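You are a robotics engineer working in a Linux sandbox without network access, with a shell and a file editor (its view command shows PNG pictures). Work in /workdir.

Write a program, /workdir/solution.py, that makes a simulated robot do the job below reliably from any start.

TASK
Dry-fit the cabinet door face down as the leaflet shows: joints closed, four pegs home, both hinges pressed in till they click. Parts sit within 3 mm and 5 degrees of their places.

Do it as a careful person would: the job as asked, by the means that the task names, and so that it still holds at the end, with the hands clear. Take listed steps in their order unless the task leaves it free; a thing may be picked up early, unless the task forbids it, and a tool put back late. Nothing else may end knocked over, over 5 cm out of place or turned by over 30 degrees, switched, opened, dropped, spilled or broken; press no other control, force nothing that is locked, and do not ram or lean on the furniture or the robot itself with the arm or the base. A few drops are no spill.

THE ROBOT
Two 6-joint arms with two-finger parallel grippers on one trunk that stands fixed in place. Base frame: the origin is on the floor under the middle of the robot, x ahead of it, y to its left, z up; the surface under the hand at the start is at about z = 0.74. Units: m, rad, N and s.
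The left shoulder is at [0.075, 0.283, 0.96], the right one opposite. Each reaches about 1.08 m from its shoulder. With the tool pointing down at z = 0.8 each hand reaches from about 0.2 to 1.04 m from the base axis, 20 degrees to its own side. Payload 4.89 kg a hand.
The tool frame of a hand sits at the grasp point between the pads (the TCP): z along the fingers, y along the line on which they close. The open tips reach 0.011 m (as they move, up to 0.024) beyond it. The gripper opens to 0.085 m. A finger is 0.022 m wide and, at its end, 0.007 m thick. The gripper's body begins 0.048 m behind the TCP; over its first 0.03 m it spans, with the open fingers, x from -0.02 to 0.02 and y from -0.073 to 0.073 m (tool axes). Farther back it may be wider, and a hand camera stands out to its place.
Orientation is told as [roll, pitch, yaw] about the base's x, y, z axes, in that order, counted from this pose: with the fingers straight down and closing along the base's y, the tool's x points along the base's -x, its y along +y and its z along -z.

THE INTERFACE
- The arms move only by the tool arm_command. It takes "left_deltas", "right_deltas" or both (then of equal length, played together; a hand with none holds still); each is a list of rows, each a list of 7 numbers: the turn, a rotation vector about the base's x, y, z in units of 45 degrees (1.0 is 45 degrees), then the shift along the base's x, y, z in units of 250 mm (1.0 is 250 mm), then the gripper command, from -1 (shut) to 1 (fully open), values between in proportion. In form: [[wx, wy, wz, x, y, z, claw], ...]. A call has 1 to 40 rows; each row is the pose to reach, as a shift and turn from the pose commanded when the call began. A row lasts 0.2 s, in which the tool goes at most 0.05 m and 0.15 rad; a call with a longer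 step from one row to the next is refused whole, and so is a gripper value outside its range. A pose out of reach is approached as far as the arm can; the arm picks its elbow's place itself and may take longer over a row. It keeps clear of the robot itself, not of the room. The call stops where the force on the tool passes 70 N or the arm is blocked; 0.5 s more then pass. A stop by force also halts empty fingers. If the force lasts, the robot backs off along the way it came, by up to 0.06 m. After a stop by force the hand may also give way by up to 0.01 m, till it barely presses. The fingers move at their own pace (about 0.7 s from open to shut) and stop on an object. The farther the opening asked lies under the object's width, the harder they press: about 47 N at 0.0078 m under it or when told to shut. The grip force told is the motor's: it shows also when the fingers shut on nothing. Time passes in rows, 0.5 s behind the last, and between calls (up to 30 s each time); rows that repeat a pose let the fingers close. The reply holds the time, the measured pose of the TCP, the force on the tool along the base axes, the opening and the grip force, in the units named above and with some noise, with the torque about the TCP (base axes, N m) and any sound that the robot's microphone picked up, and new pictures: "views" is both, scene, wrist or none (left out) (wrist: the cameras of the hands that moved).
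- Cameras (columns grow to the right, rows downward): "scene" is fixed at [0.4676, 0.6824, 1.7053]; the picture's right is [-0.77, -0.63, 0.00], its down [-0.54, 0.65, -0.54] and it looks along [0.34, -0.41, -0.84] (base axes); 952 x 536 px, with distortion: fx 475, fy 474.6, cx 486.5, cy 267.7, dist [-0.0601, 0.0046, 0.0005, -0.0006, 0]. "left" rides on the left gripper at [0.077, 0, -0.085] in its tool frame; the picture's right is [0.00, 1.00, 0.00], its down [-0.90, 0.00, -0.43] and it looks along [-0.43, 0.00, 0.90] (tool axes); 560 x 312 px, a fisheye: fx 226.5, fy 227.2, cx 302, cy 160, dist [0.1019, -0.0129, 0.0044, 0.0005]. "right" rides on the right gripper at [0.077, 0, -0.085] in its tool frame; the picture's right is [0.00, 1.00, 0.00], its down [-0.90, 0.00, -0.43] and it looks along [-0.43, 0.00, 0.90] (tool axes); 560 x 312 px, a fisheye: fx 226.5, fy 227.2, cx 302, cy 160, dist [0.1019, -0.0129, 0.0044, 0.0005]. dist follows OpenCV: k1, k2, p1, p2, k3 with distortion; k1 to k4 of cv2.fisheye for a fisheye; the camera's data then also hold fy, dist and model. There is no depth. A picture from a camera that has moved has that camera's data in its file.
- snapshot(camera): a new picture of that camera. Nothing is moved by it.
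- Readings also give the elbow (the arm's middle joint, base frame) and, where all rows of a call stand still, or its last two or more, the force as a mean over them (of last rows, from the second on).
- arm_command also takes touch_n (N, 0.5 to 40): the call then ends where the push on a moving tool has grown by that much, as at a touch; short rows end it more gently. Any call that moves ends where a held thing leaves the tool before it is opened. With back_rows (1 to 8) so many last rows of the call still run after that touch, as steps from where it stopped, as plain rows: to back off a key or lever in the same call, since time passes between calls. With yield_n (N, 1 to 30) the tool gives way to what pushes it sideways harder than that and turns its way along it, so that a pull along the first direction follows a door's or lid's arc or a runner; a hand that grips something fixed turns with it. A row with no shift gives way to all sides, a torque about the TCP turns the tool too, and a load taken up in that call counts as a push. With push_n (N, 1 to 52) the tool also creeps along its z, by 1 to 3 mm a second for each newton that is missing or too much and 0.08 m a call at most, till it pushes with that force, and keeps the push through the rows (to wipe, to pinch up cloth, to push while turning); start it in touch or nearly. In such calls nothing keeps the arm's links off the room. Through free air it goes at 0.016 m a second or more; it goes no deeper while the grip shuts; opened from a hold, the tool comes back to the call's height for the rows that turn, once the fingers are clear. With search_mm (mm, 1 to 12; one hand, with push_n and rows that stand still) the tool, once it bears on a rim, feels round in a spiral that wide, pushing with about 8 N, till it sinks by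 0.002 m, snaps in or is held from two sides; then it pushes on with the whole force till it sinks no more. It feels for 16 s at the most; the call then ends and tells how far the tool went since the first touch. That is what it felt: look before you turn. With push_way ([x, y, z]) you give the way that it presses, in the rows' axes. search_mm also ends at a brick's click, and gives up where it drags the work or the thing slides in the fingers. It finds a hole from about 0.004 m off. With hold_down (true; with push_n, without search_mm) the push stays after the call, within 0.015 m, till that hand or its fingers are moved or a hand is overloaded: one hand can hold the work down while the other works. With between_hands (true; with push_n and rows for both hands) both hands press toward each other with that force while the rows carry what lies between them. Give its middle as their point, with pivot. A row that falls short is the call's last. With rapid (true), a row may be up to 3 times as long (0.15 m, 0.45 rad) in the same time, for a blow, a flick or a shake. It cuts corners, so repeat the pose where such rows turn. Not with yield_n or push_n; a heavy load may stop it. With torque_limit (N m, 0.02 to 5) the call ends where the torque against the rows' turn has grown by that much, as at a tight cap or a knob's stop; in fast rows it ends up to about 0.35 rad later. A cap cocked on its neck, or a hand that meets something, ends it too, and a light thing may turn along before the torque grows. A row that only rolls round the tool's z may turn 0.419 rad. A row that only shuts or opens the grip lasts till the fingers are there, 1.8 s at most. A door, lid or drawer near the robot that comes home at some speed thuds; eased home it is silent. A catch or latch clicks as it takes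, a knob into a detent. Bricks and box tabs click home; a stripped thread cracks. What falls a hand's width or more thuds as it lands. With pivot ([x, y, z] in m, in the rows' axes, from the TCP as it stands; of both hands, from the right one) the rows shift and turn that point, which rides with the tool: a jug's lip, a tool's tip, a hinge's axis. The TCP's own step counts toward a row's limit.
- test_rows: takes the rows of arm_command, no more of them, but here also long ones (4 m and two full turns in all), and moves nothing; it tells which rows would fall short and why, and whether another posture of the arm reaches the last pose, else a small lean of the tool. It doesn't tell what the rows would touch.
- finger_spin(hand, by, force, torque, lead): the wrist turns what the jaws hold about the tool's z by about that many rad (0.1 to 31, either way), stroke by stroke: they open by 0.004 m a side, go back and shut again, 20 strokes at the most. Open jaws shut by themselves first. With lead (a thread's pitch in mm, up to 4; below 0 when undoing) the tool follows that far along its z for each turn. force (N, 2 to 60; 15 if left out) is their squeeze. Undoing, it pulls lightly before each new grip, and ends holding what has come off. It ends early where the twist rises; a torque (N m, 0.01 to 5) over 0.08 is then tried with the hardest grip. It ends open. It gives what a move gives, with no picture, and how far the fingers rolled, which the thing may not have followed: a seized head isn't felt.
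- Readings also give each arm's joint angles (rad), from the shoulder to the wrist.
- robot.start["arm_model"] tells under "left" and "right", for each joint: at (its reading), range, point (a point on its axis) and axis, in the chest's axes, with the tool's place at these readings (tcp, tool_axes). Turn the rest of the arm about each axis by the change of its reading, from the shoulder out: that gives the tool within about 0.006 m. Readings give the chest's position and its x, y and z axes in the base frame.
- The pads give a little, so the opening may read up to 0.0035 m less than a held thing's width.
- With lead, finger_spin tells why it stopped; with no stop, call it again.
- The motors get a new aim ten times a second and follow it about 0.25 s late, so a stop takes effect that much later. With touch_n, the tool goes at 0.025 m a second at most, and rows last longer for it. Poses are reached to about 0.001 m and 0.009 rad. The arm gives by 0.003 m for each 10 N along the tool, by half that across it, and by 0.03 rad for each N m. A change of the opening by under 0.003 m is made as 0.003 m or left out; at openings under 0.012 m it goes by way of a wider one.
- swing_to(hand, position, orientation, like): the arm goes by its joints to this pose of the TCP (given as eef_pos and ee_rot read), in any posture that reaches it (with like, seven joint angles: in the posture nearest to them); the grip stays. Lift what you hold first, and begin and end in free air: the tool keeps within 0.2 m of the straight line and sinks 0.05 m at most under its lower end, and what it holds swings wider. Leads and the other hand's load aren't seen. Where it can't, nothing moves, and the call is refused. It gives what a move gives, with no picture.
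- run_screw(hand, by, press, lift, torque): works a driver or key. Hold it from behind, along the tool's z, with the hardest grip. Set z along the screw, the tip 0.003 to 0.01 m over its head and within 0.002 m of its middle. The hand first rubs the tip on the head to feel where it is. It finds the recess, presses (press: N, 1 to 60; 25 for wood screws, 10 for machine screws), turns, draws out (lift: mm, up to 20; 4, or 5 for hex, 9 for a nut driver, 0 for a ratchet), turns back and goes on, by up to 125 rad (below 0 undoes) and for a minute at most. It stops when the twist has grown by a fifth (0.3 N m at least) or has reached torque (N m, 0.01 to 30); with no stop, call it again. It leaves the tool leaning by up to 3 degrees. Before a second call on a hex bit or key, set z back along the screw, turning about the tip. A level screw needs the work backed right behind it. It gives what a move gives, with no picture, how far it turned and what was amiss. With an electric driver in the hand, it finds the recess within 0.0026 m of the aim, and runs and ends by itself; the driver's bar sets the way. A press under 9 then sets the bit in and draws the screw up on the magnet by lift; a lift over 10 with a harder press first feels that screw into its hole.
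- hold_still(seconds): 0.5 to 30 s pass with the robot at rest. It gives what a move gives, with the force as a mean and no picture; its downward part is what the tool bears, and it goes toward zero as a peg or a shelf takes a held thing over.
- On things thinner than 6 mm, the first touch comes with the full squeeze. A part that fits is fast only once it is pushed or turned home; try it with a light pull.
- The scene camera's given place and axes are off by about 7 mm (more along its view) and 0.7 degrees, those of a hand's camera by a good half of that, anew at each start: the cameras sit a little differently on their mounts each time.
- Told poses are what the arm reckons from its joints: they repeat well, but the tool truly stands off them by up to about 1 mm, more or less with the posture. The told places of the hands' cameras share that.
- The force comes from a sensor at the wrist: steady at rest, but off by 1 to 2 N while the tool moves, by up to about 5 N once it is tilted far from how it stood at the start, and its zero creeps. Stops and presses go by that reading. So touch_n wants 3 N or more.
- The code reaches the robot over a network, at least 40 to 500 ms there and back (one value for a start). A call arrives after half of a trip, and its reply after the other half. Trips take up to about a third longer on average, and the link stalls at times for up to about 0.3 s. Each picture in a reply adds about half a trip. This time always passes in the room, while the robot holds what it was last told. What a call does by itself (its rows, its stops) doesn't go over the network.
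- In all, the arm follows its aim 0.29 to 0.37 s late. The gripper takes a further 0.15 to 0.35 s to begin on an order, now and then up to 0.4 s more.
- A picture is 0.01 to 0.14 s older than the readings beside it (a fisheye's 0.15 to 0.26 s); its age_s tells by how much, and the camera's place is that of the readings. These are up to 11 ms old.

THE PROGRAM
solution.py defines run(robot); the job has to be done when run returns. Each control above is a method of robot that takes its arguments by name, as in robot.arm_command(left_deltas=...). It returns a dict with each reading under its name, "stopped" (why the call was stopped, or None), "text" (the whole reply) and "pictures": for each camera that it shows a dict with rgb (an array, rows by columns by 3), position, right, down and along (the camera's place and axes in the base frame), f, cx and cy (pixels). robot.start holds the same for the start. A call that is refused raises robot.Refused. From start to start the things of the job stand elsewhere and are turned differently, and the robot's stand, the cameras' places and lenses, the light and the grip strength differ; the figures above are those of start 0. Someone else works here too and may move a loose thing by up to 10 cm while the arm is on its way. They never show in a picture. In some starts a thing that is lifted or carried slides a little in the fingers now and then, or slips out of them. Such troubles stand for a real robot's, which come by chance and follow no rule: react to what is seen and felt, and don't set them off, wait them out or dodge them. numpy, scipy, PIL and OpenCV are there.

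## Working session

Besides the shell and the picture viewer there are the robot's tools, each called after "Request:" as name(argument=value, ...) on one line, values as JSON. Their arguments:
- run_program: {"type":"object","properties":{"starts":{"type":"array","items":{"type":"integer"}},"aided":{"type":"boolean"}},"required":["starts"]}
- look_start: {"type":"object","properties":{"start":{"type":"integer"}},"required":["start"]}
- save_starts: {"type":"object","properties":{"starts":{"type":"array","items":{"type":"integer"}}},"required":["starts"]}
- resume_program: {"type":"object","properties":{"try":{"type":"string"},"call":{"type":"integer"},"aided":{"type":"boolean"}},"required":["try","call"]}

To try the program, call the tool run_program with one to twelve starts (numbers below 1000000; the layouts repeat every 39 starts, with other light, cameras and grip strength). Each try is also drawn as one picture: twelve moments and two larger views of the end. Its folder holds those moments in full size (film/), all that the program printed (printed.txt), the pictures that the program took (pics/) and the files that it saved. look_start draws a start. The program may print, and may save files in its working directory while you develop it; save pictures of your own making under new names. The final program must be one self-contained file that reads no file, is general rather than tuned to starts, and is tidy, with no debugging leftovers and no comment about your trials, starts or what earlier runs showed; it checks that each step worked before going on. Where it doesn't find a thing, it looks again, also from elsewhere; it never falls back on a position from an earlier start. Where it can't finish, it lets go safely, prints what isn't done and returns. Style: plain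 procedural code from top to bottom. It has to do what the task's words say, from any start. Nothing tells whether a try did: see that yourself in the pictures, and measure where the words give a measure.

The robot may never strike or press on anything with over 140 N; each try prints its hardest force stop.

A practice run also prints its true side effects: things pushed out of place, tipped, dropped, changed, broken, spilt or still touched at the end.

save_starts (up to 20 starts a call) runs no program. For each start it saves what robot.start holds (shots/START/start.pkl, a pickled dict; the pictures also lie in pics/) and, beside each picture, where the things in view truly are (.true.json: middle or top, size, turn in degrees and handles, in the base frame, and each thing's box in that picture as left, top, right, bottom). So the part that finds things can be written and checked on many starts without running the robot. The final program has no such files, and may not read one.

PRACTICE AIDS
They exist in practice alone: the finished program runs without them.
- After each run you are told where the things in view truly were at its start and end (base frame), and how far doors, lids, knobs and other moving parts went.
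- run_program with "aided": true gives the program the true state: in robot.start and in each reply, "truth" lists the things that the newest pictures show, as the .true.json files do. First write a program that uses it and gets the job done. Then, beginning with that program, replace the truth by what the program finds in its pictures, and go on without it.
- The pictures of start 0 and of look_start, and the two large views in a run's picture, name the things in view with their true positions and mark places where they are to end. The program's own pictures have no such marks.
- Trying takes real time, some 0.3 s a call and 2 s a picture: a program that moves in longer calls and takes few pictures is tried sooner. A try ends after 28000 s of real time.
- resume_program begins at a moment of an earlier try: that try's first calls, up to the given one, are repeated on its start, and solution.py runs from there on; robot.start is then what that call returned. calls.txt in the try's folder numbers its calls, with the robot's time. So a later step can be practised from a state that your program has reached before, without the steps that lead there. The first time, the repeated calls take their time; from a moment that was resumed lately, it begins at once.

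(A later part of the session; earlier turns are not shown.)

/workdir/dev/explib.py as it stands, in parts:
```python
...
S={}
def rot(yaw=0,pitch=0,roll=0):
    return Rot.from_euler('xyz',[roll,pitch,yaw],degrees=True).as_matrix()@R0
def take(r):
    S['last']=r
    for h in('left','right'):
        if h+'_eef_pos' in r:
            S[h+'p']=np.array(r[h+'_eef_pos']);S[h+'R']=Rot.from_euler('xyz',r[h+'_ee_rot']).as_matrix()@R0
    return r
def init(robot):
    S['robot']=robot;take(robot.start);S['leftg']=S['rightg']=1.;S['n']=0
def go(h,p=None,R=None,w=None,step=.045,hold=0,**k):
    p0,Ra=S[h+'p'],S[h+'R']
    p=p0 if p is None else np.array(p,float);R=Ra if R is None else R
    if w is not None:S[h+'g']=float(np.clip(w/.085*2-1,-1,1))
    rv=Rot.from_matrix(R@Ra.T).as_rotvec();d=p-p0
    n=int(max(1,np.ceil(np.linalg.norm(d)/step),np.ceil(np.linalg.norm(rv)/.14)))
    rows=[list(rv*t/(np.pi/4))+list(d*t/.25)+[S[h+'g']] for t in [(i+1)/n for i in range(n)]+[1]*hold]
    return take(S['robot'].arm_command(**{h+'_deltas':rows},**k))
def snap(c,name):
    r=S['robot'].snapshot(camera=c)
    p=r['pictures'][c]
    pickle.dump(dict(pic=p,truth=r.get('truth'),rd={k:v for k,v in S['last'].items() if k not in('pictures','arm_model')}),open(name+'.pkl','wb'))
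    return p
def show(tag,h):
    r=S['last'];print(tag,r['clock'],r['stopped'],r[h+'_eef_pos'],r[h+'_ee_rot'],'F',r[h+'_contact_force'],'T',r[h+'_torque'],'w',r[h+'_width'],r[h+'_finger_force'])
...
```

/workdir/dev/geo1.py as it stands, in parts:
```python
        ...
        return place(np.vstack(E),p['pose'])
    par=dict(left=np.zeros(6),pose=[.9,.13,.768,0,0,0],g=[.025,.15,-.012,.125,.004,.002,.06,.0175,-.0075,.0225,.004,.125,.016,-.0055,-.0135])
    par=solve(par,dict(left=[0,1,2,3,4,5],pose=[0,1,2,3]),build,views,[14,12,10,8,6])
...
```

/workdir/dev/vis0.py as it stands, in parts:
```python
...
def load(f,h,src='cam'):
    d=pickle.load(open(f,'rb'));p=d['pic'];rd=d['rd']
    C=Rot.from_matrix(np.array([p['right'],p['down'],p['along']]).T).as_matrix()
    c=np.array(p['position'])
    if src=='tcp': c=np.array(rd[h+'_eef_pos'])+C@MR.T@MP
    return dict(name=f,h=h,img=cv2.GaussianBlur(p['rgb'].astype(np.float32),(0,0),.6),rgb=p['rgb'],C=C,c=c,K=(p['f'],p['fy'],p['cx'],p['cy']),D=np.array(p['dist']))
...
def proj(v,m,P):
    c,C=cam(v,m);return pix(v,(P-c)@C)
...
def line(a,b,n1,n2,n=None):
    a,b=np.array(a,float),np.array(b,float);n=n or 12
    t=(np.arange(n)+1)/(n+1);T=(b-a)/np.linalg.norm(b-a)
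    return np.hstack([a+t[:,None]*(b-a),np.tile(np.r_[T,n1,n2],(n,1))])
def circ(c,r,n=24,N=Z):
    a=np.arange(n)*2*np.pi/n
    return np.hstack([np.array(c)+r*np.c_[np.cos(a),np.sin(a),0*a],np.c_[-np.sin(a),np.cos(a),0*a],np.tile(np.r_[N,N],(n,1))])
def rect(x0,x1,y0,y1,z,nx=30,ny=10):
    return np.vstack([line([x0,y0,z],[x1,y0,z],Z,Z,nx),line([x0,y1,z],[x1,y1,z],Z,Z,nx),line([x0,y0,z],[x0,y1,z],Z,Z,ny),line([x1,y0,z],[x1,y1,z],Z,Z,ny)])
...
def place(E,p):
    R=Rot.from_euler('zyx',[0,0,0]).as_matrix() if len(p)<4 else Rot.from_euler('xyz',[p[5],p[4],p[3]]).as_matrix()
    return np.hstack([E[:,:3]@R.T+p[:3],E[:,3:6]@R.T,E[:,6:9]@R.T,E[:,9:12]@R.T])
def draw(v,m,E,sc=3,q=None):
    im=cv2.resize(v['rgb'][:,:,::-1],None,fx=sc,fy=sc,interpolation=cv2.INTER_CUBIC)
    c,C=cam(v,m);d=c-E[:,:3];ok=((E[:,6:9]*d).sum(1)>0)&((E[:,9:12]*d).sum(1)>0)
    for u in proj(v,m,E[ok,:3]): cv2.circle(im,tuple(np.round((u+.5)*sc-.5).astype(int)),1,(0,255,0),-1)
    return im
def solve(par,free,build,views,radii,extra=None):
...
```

View /tmp/a.png

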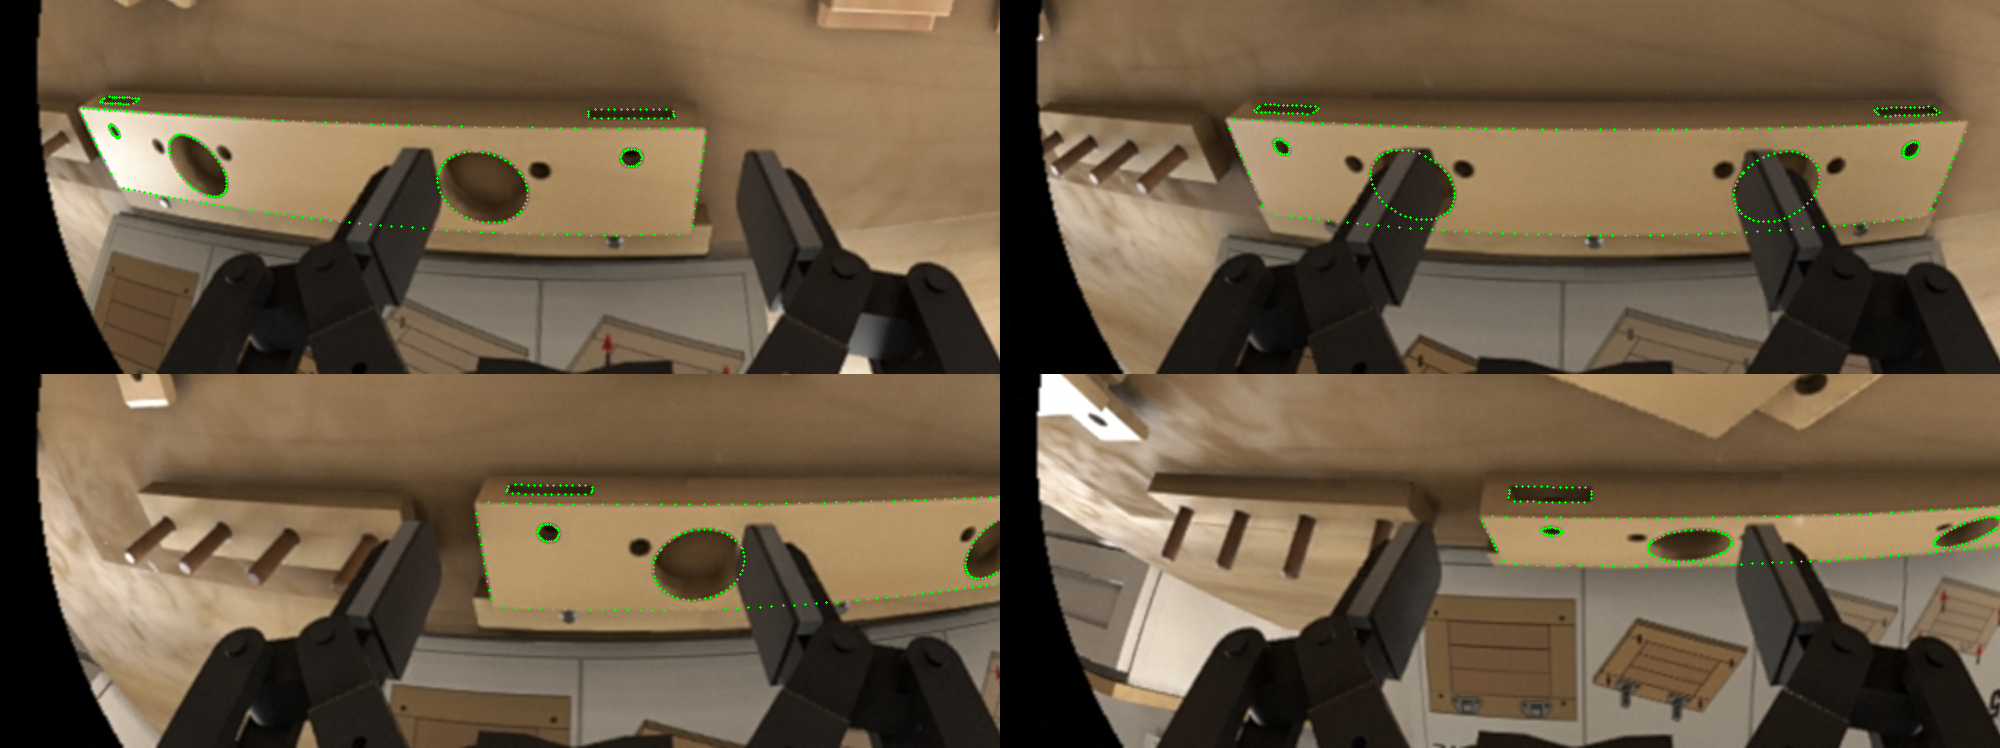

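```bash
cd /workdir/dev; sed -i 's/g=\[.025,.15,-.012,.125,.004,.002,.06,.0175,-.0075,.0225,.004,.125,.016,-.0055,-.0135\]/g=[.025,.15,-.013,.125,.004,.0025,.07,.0175,-.007,.0225,.004,.125,.0152,-.0062,-.0125]/' geo1.py; python3 geo1.py | grep -A0 -E "^cam|^n"
cat > geo2.py <<'E'
from vis0 import *
D='/workdir/runs/003_start2/'
views=[load(D+f+'.pkl','right') for f in 'rail0 rail1 rail2 rail3 peg0 ps0'.split()]
def build(p):
    g=p['g'];E=[rect(-g[0],g[0],-g[1],g[1],0,40,14)]
    for s in(-1,1):
        z=g[4]
        E+=[circ([s*g[5],0,z],g[6]),line([s*g[2],-g[3]+.002,z],[s*g[2],g[3]-.002,z],Z,Z)]
        for k in(-1,1): E.append(line([s*(g[0]+.009),k*g[3],z],[s*(g[2]-.002),k*g[3],z],Z,Z,8))
    E+=[line([-g[0],g[1],g[7]],[g[0],g[1],g[7]],Y,Y,30),line([-g[0],g[1],g[8]],[g[0],g[1],g[8]],Y,Y,30),line([-g[0],g[1],g[9]],[g[0],g[1],g[9]],Y,Y,30),line([-g[0],-g[1],g[9]],[g[0],-g[1],g[9]],-Y,-Y,30)]
    return place(np.vstack(E),p['pose'])
par=dict(right=np.zeros(6),pose=[.735,-.17,.7685,0,0,0],g=[.076,.025,.104,.015,-.0065,.088,.004,-.0065,-.0125,-.019])
par=solve(par,dict(right=[0,1,2,3,4,5],pose=[0,1,2,3]),build,views,[14,12,10,8,6])
par=solve(par,dict(right=[0,1,2,3,4,5],pose=[0,1,2,3],g=list(range(10))),build,views,[5,4,3,2,2])
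print(par)
ims=[draw(v,par['right'],build(par),3)[150:750,350:1350] for v in views[:4]]
pickle.dump(par,open('/tmp/parr.pkl','wb'))
views=[load(D+f+'.pkl','left') for f in 'plank0 plank1 plank2 hinge0 hinge2 hinge3 hinge5 stile0 hinge4'.split()]
def build(p):
    g=p['g'];E=[rect(-g[0],g[0],-g[1],g[1],0,40,14)]
    for s in(-1,1):
        E+=[line([s*g[2],-.02,g[3]],[s*g[2],.02,g[3]],Z,Z),line([s*g[2],-.02,g[4]],[s*g[2],.02,g[4]],s*X-.3*Z,s*X),line([-g[0],s*g[1],g[5]],[g[0],s*g[1],g[5]],s*Y,s*Y,30)]
    return np.vstack([place(np.vstack(E),p['pose']),place(np.vstack(E),p['pose2'])])
par=dict(left=pickle.load(open('/tmp/par.pkl','rb'))['left'],pose=[.735,.345,.7615,0,0,0],pose2=[.735,.43,.7615,0,0,0],g=[.1,.025,.107,-.003,-.009,-.012])
par=solve(par,dict(pose=[0,1,2,3],pose2=[0,1,2,3]),build,views,[6,4])
par=solve(par,dict(pose=[0,1,2,3],pose2=[0,1,2,3],g=list(range(6))),build,views,[5,4,3,2,2])
print(par)
ims+=[draw(v,par['left'],build(par),3)[150:750,350:1350] for v in views[1:3]]
cv2.imwrite('/tmp/a.png',np.vstack([np.hstack(ims[i:i+2]) for i in(0,2,4)]))
E
python3 geo2.py
```

```text
n 2703 med 0.1819247213996353
--
n 2710 med 0.11060748332031274
cam {'left': array([ 0.005 , -0.001 , -0.0031, -0.0037, -0.0005, -0.0052]), 'pose': array([ 0.8999,  0.1298,  0.7687,  0.0003, -0.0046, -0.0011]), 'g': array([ 0.025 ,  0.15  , -0.0129,  0.1249,  0.0037,  0.0025,  0.0699,  0.0172, -0.007 ,  0.0225,  0.0037,  0.1251,  0.0152, -0.0062, -0.0062])}
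n 2704 med 0.2086155132735351
--
n 2706 med 0.13005925976512525
n 973 med 0.27290406649084825
n 973 med 0.12828625204493513
{'right': array([ 0.0018,  0.0056,  0.0032, -0.0072,  0.0109,  0.001 ]), 'pose': array([ 0.7346, -0.1702,  0.7683, -0.001 ,  0.    ,  0.    ]), 'g': array([ 0.0758,  0.025 ,  0.1025,  0.0152, -0.0065,  0.0879,  0.0044, -0.006 , -0.0125, -0.0188])}
n 1916 med 0.37189919149384953
n 1925 med 0.145677649121016
{'left': array([ 0.005 , -0.001 , -0.0031, -0.0037, -0.0005, -0.0052]), 'pose': array([ 0.7356,  0.3447,  0.7619, -0.0003,  0.    ,  0.    ]), 'pose2': array([ 0.7357,  0.4298,  0.7617, -0.0003,  0.    ,  0.    ]), 'g': array([ 0.0988,  0.0249,  0.107 , -0.0064, -0.0124, -0.0106])}
```

View /tmp/a.png

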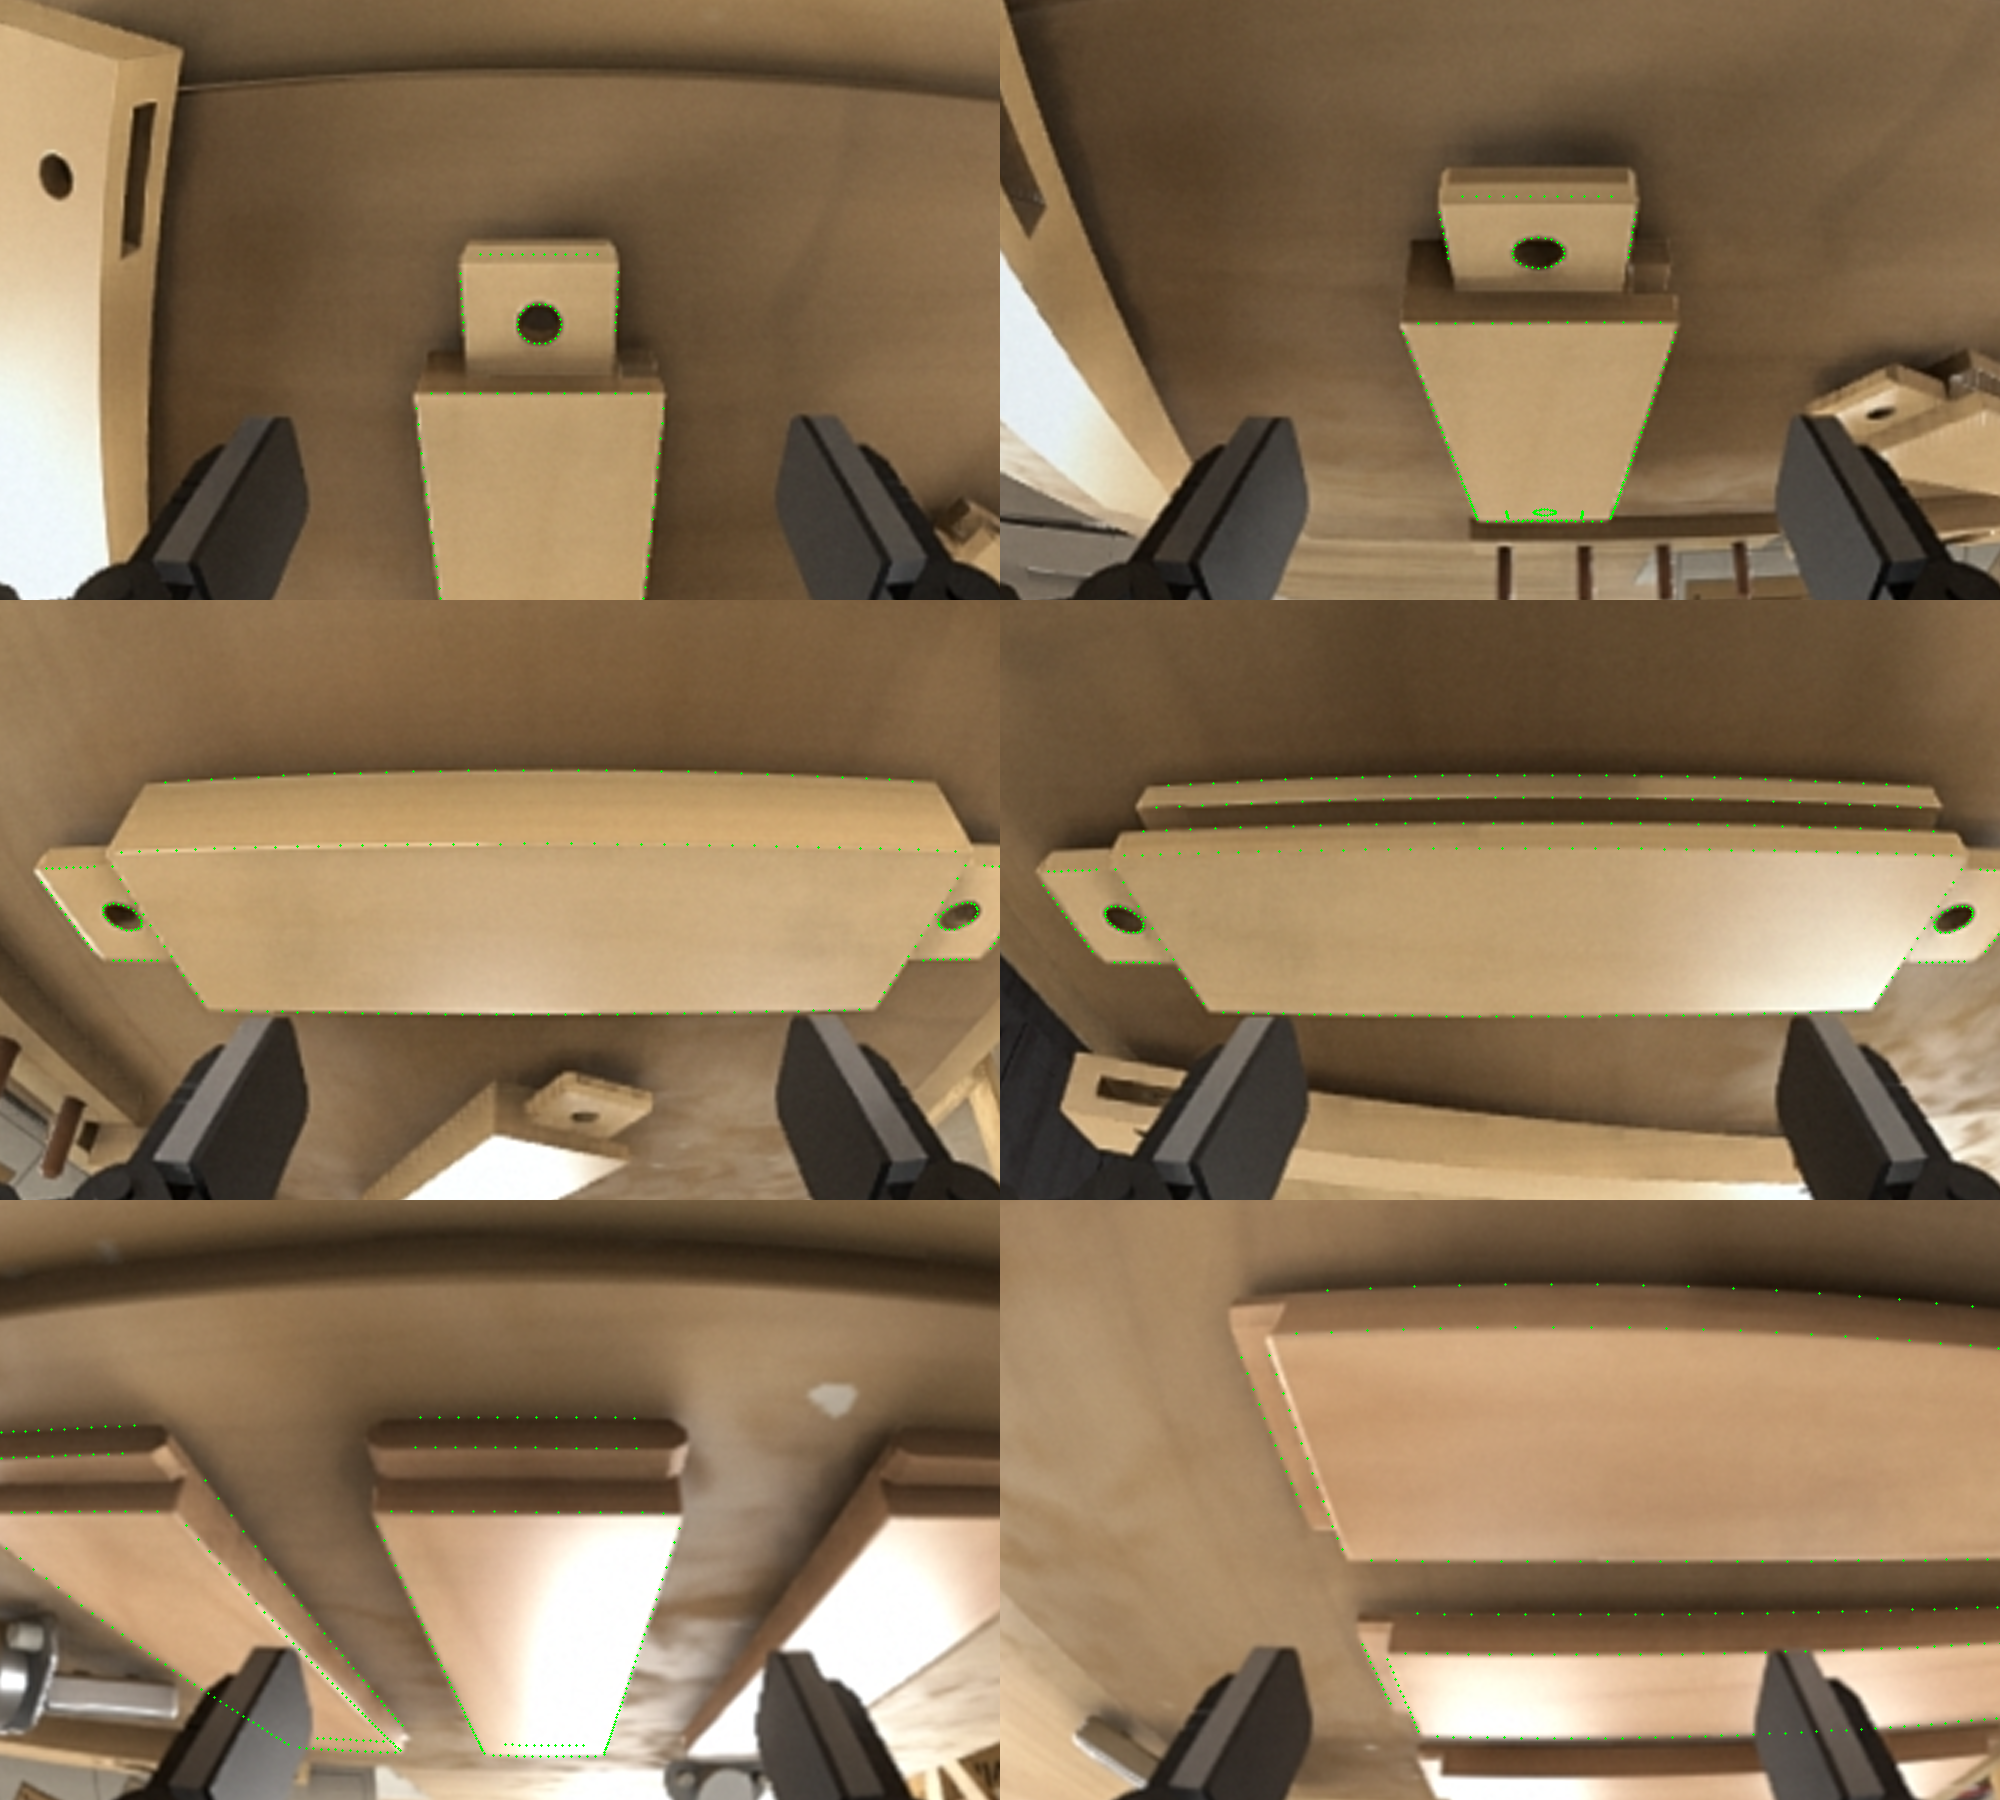

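```bash
cd /workdir/dev; cat > geo3.py <<'E'
from vis0 import *
D='/workdir/runs/003_start2/'
m=pickle.load(open('/tmp/par.pkl','rb'))['left']
views=[load(D+f+'.pkl','left') for f in 'hinge0 hinge1 hinge2 hinge3 hinge4 hinge5'.split()]
R=Rot.from_euler('xyz',[104,0,113],degrees=True).as_matrix()
print(R)
c0=np.array([.753,.266,.761])
def build(p):
    g=p['g'];E=[]
    # arm top face (y=g0), half width g1, z from g2 to g3
    for s in(-1,1):
        E+=[line([s*g[1],g[0],g[2]+.003],[s*g[1],g[0],g[3]-.003],Y,Y),line([s*g[1],g[4],g[2]+.003],[s*g[1],g[4],g[3]-.003],s*X,s*X)]
    E+=[line([-g[1],g[0],g[3]],[g[1],g[0],g[3]],Y,Y,6),line([-g[1],g[0],g[2]],[g[1],g[0],g[2]],Y,Y,6)]
    E+=[circ([0,g[5],g[6]],g[7],40,-Z)]
    E=np.vstack(E);q=p['pose'];R=Rot.from_euler('xyz',q[3:]).as_matrix()
    return np.hstack([E[:,:3]@R.T+q[:3],E[:,3:6]@R.T,E[:,6:9]@R.T,E[:,9:12]@R.T])
par=dict(left=m,pose=[*c0,np.radians(104),0,np.radians(113)],g=[.007,.0085,-.018,.039,-.005,0,-.039,.017])
par=solve(par,dict(g=list(range(8))),build,views,[8,6,4,3,2]);print(par)
ims=[]
for v in views:
    u=proj(v,m,c0);im=draw(v,m,build(par),5);x,y=(u*5).astype(int);ims.append(im[y-300:y+300,x-330:x+330])
cv2.imwrite('/tmp/a.png',np.vstack([np.hstack(ims[i:i+3]) for i in(0,3)]))
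E
python3 geo3.py
```

```text
[[-0.3907  0.2227  0.8932]
 [ 0.9205  0.0945  0.3791]
 [ 0.      0.9703 -0.2419]]
n 401 med 0.21774188294054037
{'left': array([ 0.005 , -0.001 , -0.0031, -0.0037, -0.0005, -0.0052]), 'pose': array([0.753 , 0.266 , 0.761 , 1.8151, 0.    , 1.9722]), 'g': array([ 0.0104,  0.0089, -0.0178,  0.0391, -0.    , -0.0065, -0.0366,  0.0195])}
```

View /tmp/a.png

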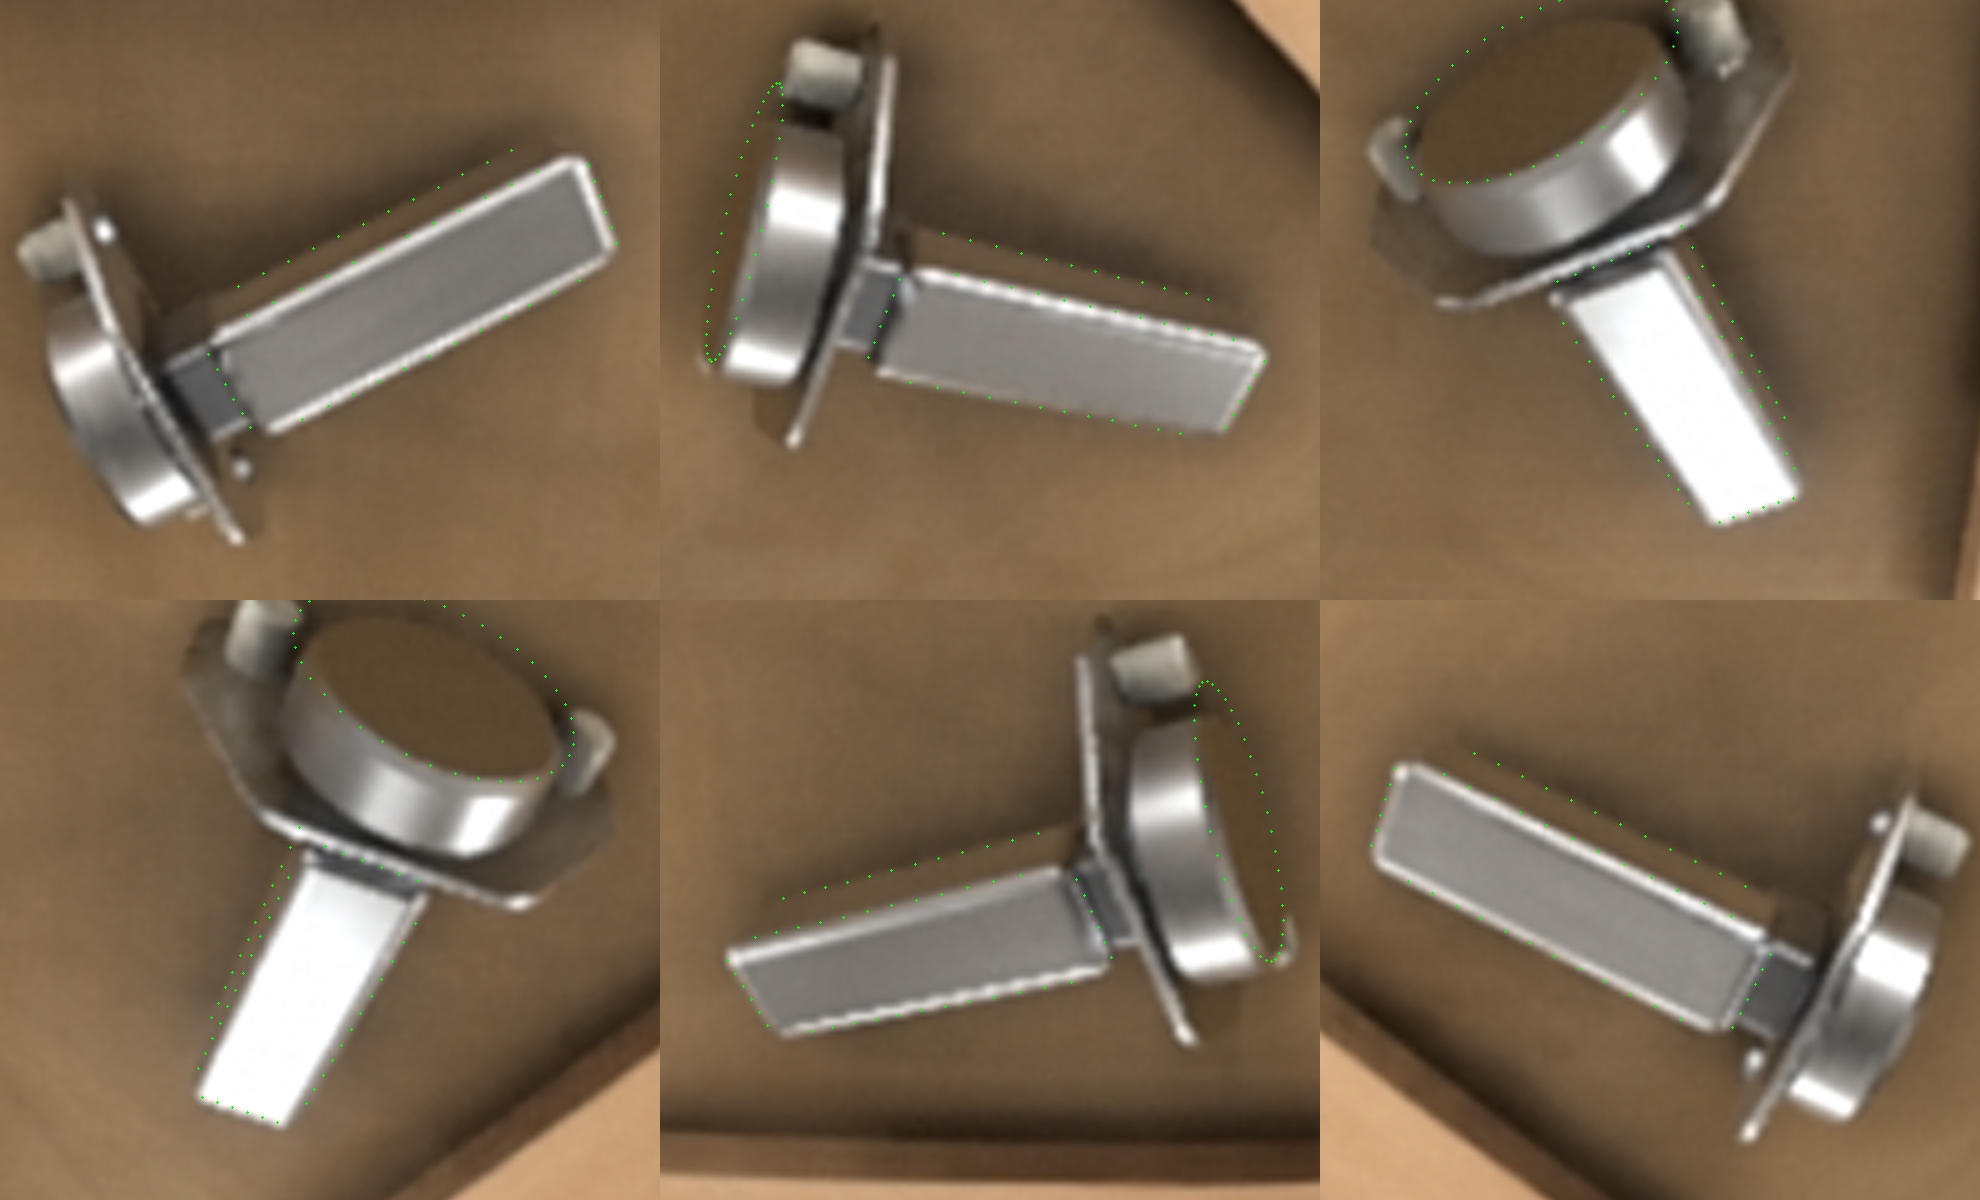

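```bash
cd /workdir; cat >> dev/explib.py <<'E'
def tip(w): return .011+np.sqrt(.0575**2-(w/2-.0055)**2)-.044
def rel(h,d,n=1,hold=0,w=None,rv=(0,0,0),**k):
    if w is not None:S[h+'g']=float(np.clip(w/.085*2-1,-1,1))
    d=np.array(d,float);rv=np.array(rv,float)
    rows=[list(rv*t/(np.pi/4))+list(d*t/.25)+[S[h+'g']] for t in [(i+1)/n for i in range(n)]+[1]*hold]
    return take(S['robot'].arm_command(**{h+'_deltas':rows},**k))
def grip(h,w): return rel(h,[0,0,0],1,4,w)
def fine(h,p,R):
    go(h,p,R,hold=1);go(h,p,R,hold=1)
def pick(h,p,R,w,name=None):
    p=np.array(p)
    go(h,p+[0,0,.07],R,w);fine(h,p+[0,0,.03],R);go(h,p,R,step=.01);show('down',h);grip(h,0);show('grip',h)
    rel(h,[0,0,.06],3);show('up',h)
def creep(h,d,n,tag,lim=40):
    for i in range(n):
        r=rel(h,d,1,2);show(tag,h)
        if r.get('sounds') or 'sound' in r['text'] or 'click' in r['text']: print([l for l in r['text'].split('\n') if 'sound' in l or 'click' in l])
        if np.linalg.norm(r[h+'_contact_force'])>lim or r['stopped']: break
E
cat dev/explib.py > solution.py; cat >> solution.py <<'E'
def run(robot):
    init(robot)
    y0=.13;L='left';Rr='right';zb=.749
    go(Rr,[.55,-.45,1.1])
    go(L,[.66,.2,.85],rot(0),0)
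    fine(L,[.66,.2,.785],rot(0))
    r=rel(L,[0,0,-.02],10,touch_n=4);show('touch',L);print(r['text']);print(r.keys())
    rel(L,[0,0,0],1,2);show('after',L)
    rel(L,[0,0,.08],3)
    pick(L,[.764,.2707,zb+.003+tip(.017)],rot(23),.045)
    snap(L,'hinge_held')
    go(L,[.885,.39,.84],rot(180-23-60));go(L,[.885,.39,zb+.0035+tip(.017)],step=.01);grip(L,.045);rel(L,[0,0,.08],3)
    go(L,[.8,.2,.88],rot(-20))
    zr=zb+.003+tip(.05)
    pick(L,[.766,.001,zr],rot(-120),.07)
    go(L,[.762,y0+.125,zr+.03],rot(0));fine(L,[.762,y0+.125,zr+.0003],rot(0));show('pre',L);snap(L,'railL_pre')
    creep(L,[.002,0,0],22,'railL')
    snap(L,'railL_in');rel(L,[0,0,0],1,3);show('hold',L)
    grip(L,.07);rel(L,[0,0,.08],3);go(L,[.6,.45,1.05],rot(0))
    pick(Rr,[.7346,-.17,zr],rot(0),.07)
    go(Rr,[.762,y0-.125,zr+.03],rot(0));fine(Rr,[.762,y0-.125,zr+.0003],rot(0));show('pre',Rr);snap(Rr,'railR_pre')
    creep(Rr,[.002,0,0],22,'railR')
    grip(Rr,.07);rel(Rr,[0,0,.08],3);go(Rr,[.55,-.45,1.1],rot(0))
    go(L,[.78,y0,.9],rot(0),.085,hold=2);snap(L,'rails')
    zp=zb+.002+tip(.05)
    for i,y in enumerate([.345,.43,.515]):
        pick(L,[.735,y,zp],rot(0),.07)
        go(L,[.685,y0,zp+.04],rot(-90));fine(L,[.685,y0,zp+.0067],rot(-90));show('pre',L);snap(L,f'plank{i}_pre')
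        creep(L,[.003,0,0],8,'plank',15)
        snap(L,f'plank{i}_in')
        x=.85-.05*i-.016
        r=rel(L,[x-S['leftp'][0],0,0],25,touch_n=10);show('slid',L)
        grip(L,.058);show('open',L);rel(L,[0,0,.04],3);grip(L,0)
        z=zb+.009+tip(0)
        fine(L,[x-.025-.007-.008,y0,z+.02],rot(-90));go(L,[x-.025-.007-.008,y0,z],step=.01);show('behind',L)
        creep(L,[.003,0,0],12,'push',12)
        rel(L,[-.005,0,0]);rel(L,[0,0,.08],3)
    go(L,[.78,y0,.9],rot(0),.085,hold=2);snap(L,'planks')
    go(L,[.6,.45,1.05],rot(0))
E
```

```text
(no output)
```

Request:
run_program(starts=[2])

```text
start 2: the program ran to its end; ended at 296 s after 190 calls; force stops 0; side effects: none; picture: runs/004_start2/film.png
truly, at the start (base frame, m): plain stile middle [0.724, -0.313, 0.758], turned 160.0 degrees; grooved rail middle [0.766, 0.001, 0.758], turned 150.0 degrees; grooved rail middle [0.735, -0.17, 0.758], turned 90.0 degrees; beadboard plank middle [0.735, 0.345, 0.755], turned 0.0 degrees; beadboard plank middle [0.735, 0.43, 0.755], turned 0.0 degrees; beadboard plank middle [0.735, 0.515, 0.755], turned 0.0 degrees; walnut peg middle [0.9, -0.07, 0.769], turned -90.0 degrees; walnut peg middle [0.9, -0.11, 0.769], turned -90.0 degrees; walnut peg middle [0.9, -0.15, 0.769], turned -90.0 degrees; walnut peg middle [0.9, -0.19, 0.769], turned -90.0 degrees; cup hinge middle [0.753, 0.266, 0.761], turned 113.0 degrees; cup hinge middle [0.953, 0.52, 0.757], turned 78.0 degrees; door parts board middle [0.775, 0.13, 0.751], turned -90.0 degrees; hinge stile middle [0.9, 0.13, 0.758], turned -90.0 degrees
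truly, at the end (base frame, m): plain stile middle [0.767, -0.315, 0.758], turned 162.0 degrees; grooved rail middle [0.894, 0.134, 0.774], turned -9.0 degrees; grooved rail middle [0.832, 0.003, 0.758], turned 92.0 degrees; beadboard plank middle [0.858, 0.132, 0.758], turned -89.0 degrees; beadboard plank middle [0.808, 0.129, 0.758], turned -89.0 degrees; beadboard plank middle [0.743, 0.123, 0.755], turned -98.0 degrees; walnut peg middle [0.936, -0.066, 0.769], turned -88.0 degrees; walnut peg middle [0.937, -0.106, 0.769], turned -88.0 degrees; walnut peg middle [0.938, -0.146, 0.769], turned -88.0 degrees; walnut peg middle [0.94, -0.186, 0.769], turned -88.0 degrees; cup hinge middle [0.905, 0.382, 0.761], turned -171.0 degrees; cup hinge middle [0.966, 0.525, 0.757], turned 80.0 degrees
1
up 244.3 None [0.7347, 0.5153, 0.8316] [-0.005, 0.0, 0.002] F [-0.8, 0.0, -0.8] T [-0.04, -0.11, -0.01] w 0.0499 48.5
pre 249.9 None [0.685, 0.1305, 0.7791] [0.002, -0.002, -1.569] F [-0.5, 0.2, -0.2] T [-0.03, -0.08, 0.0] w 0.0499 48.6
plank 251.3 None [0.6882, 0.1303, 0.779] [0.002, -0.002, -1.569] F [-0.6, 0.9, -0.5] T [-0.16, -0.09, 0.02] w 0.0499 48.5
plank 252.7 None [0.6914, 0.1298, 0.7788] [0.002, -0.002, -1.569] F [0.0, 0.2, -0.7] T [-0.05, -0.02, -0.02] w 0.0499 48.3
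plank 254.0 None [0.6936, 0.13, 0.7788] [0.002, -0.002, -1.569] F [0.0, 0.1, -0.6] T [-0.04, -0.02, -0.01] w 0.0499 47.8
plank 255.4 None [0.697, 0.1299, 0.7786] [0.002, -0.002, -1.569] F [-0.4, -0.5, -0.2] T [0.06, -0.06, -0.01] w 0.0499 48.0
plank 256.8 None [0.7002, 0.13, 0.7789] [0.002, -0.002, -1.569] F [-0.4, -0.8, -1.6] T [0.1, -0.05, -0.01] w 0.0499 48.1
plank 258.1 None [0.7033, 0.1298, 0.7788] [0.002, -0.002, -1.569] F [-0.4, -0.4, -0.5] T [0.03, -0.08, 0.01] w 0.0499 48.5
plank 259.5 None [0.7058, 0.13, 0.7793] [-0.005, 0.003, -1.579] F [-3.6, 1.2, -0.1] T [-0.07, -0.02, -0.32] w 0.0499 48.4
plank 260.9 None [0.7069, 0.1302, 0.7792] [-0.009, 0.002, -1.592] F [-6.4, 2.6, -0.2] T [-0.19, 0.11, -0.66] w 0.0499 48.5
slid 266.7 None [0.7342, 0.1295, 0.7789] [-0.009, 0.005, -1.595] F [-7.2, -0.3, -1.5] T [-0.06, 0.08, -0.78] w 0.0499 48.2
open 269.3 None [0.7343, 0.1296, 0.779] [-0.009, 0.005, -1.597] F [-0.3, -0.1, -0.4] T [-0.03, -0.05, -0.01] w 0.058 0.1
behind 276.9 None [0.6938, 0.1309, 0.7823] [0.0, 0.002, -1.572] F [-0.2, 0.1, 0.4] T [-0.04, -0.02, 0.02] w 0.0 39.5
push 278.2 None [0.6968, 0.1305, 0.7824] [0.0, 0.002, -1.572] F [0.1, 0.0, 0.5] T [-0.03, 0.02, -0.01] w 0.0 39.4
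push 279.6 None [0.7002, 0.1303, 0.7823] [0.0, 0.002, -1.572] F [0.1, 0.0, 0.2] T [-0.02, -0.01, 0.0] w 0.0 39.5
push 280.9 None [0.7023, 0.1305, 0.7824] [0.0, 0.002, -1.572] F [-0.4, 0.2, 0.0] T [-0.07, -0.08, 0.0] w 0.0 39.4
push 282.3 None [0.7059, 0.1311, 0.7824] [0.0, 0.002, -1.572] F [-0.8, -0.7, -0.4] T [0.07, -0.07, 0.0] w 0.0 39.6
push 283.7 None [0.7092, 0.1309, 0.7824] [0.0, 0.002, -1.572] F [-0.4, -0.4, 0.3] T [0.02, 0.0, 0.0] w 0.0 39.6
push 285.0 None [0.7114, 0.1305, 0.7826] [-0.002, 0.004, -1.572] F [-2.4, 0.7, 1.2] T [-0.06, 0.11, -0.03] w 0.0 39.7
push 286.4 None [0.7129, 0.1304, 0.7822] [-0.005, 0.002, -1.574] F [-6.4, 0.0, 1.1] T [0.05, 0.04, -0.06] w 0.0 39.4
push 287.8 None [0.7144, 0.1303, 0.7825] [-0.011, 0.002, -1.578] F [-12.0, -0.2, 0.8] T [0.13, 0.17, -0.12] w 0.0 39.0
```

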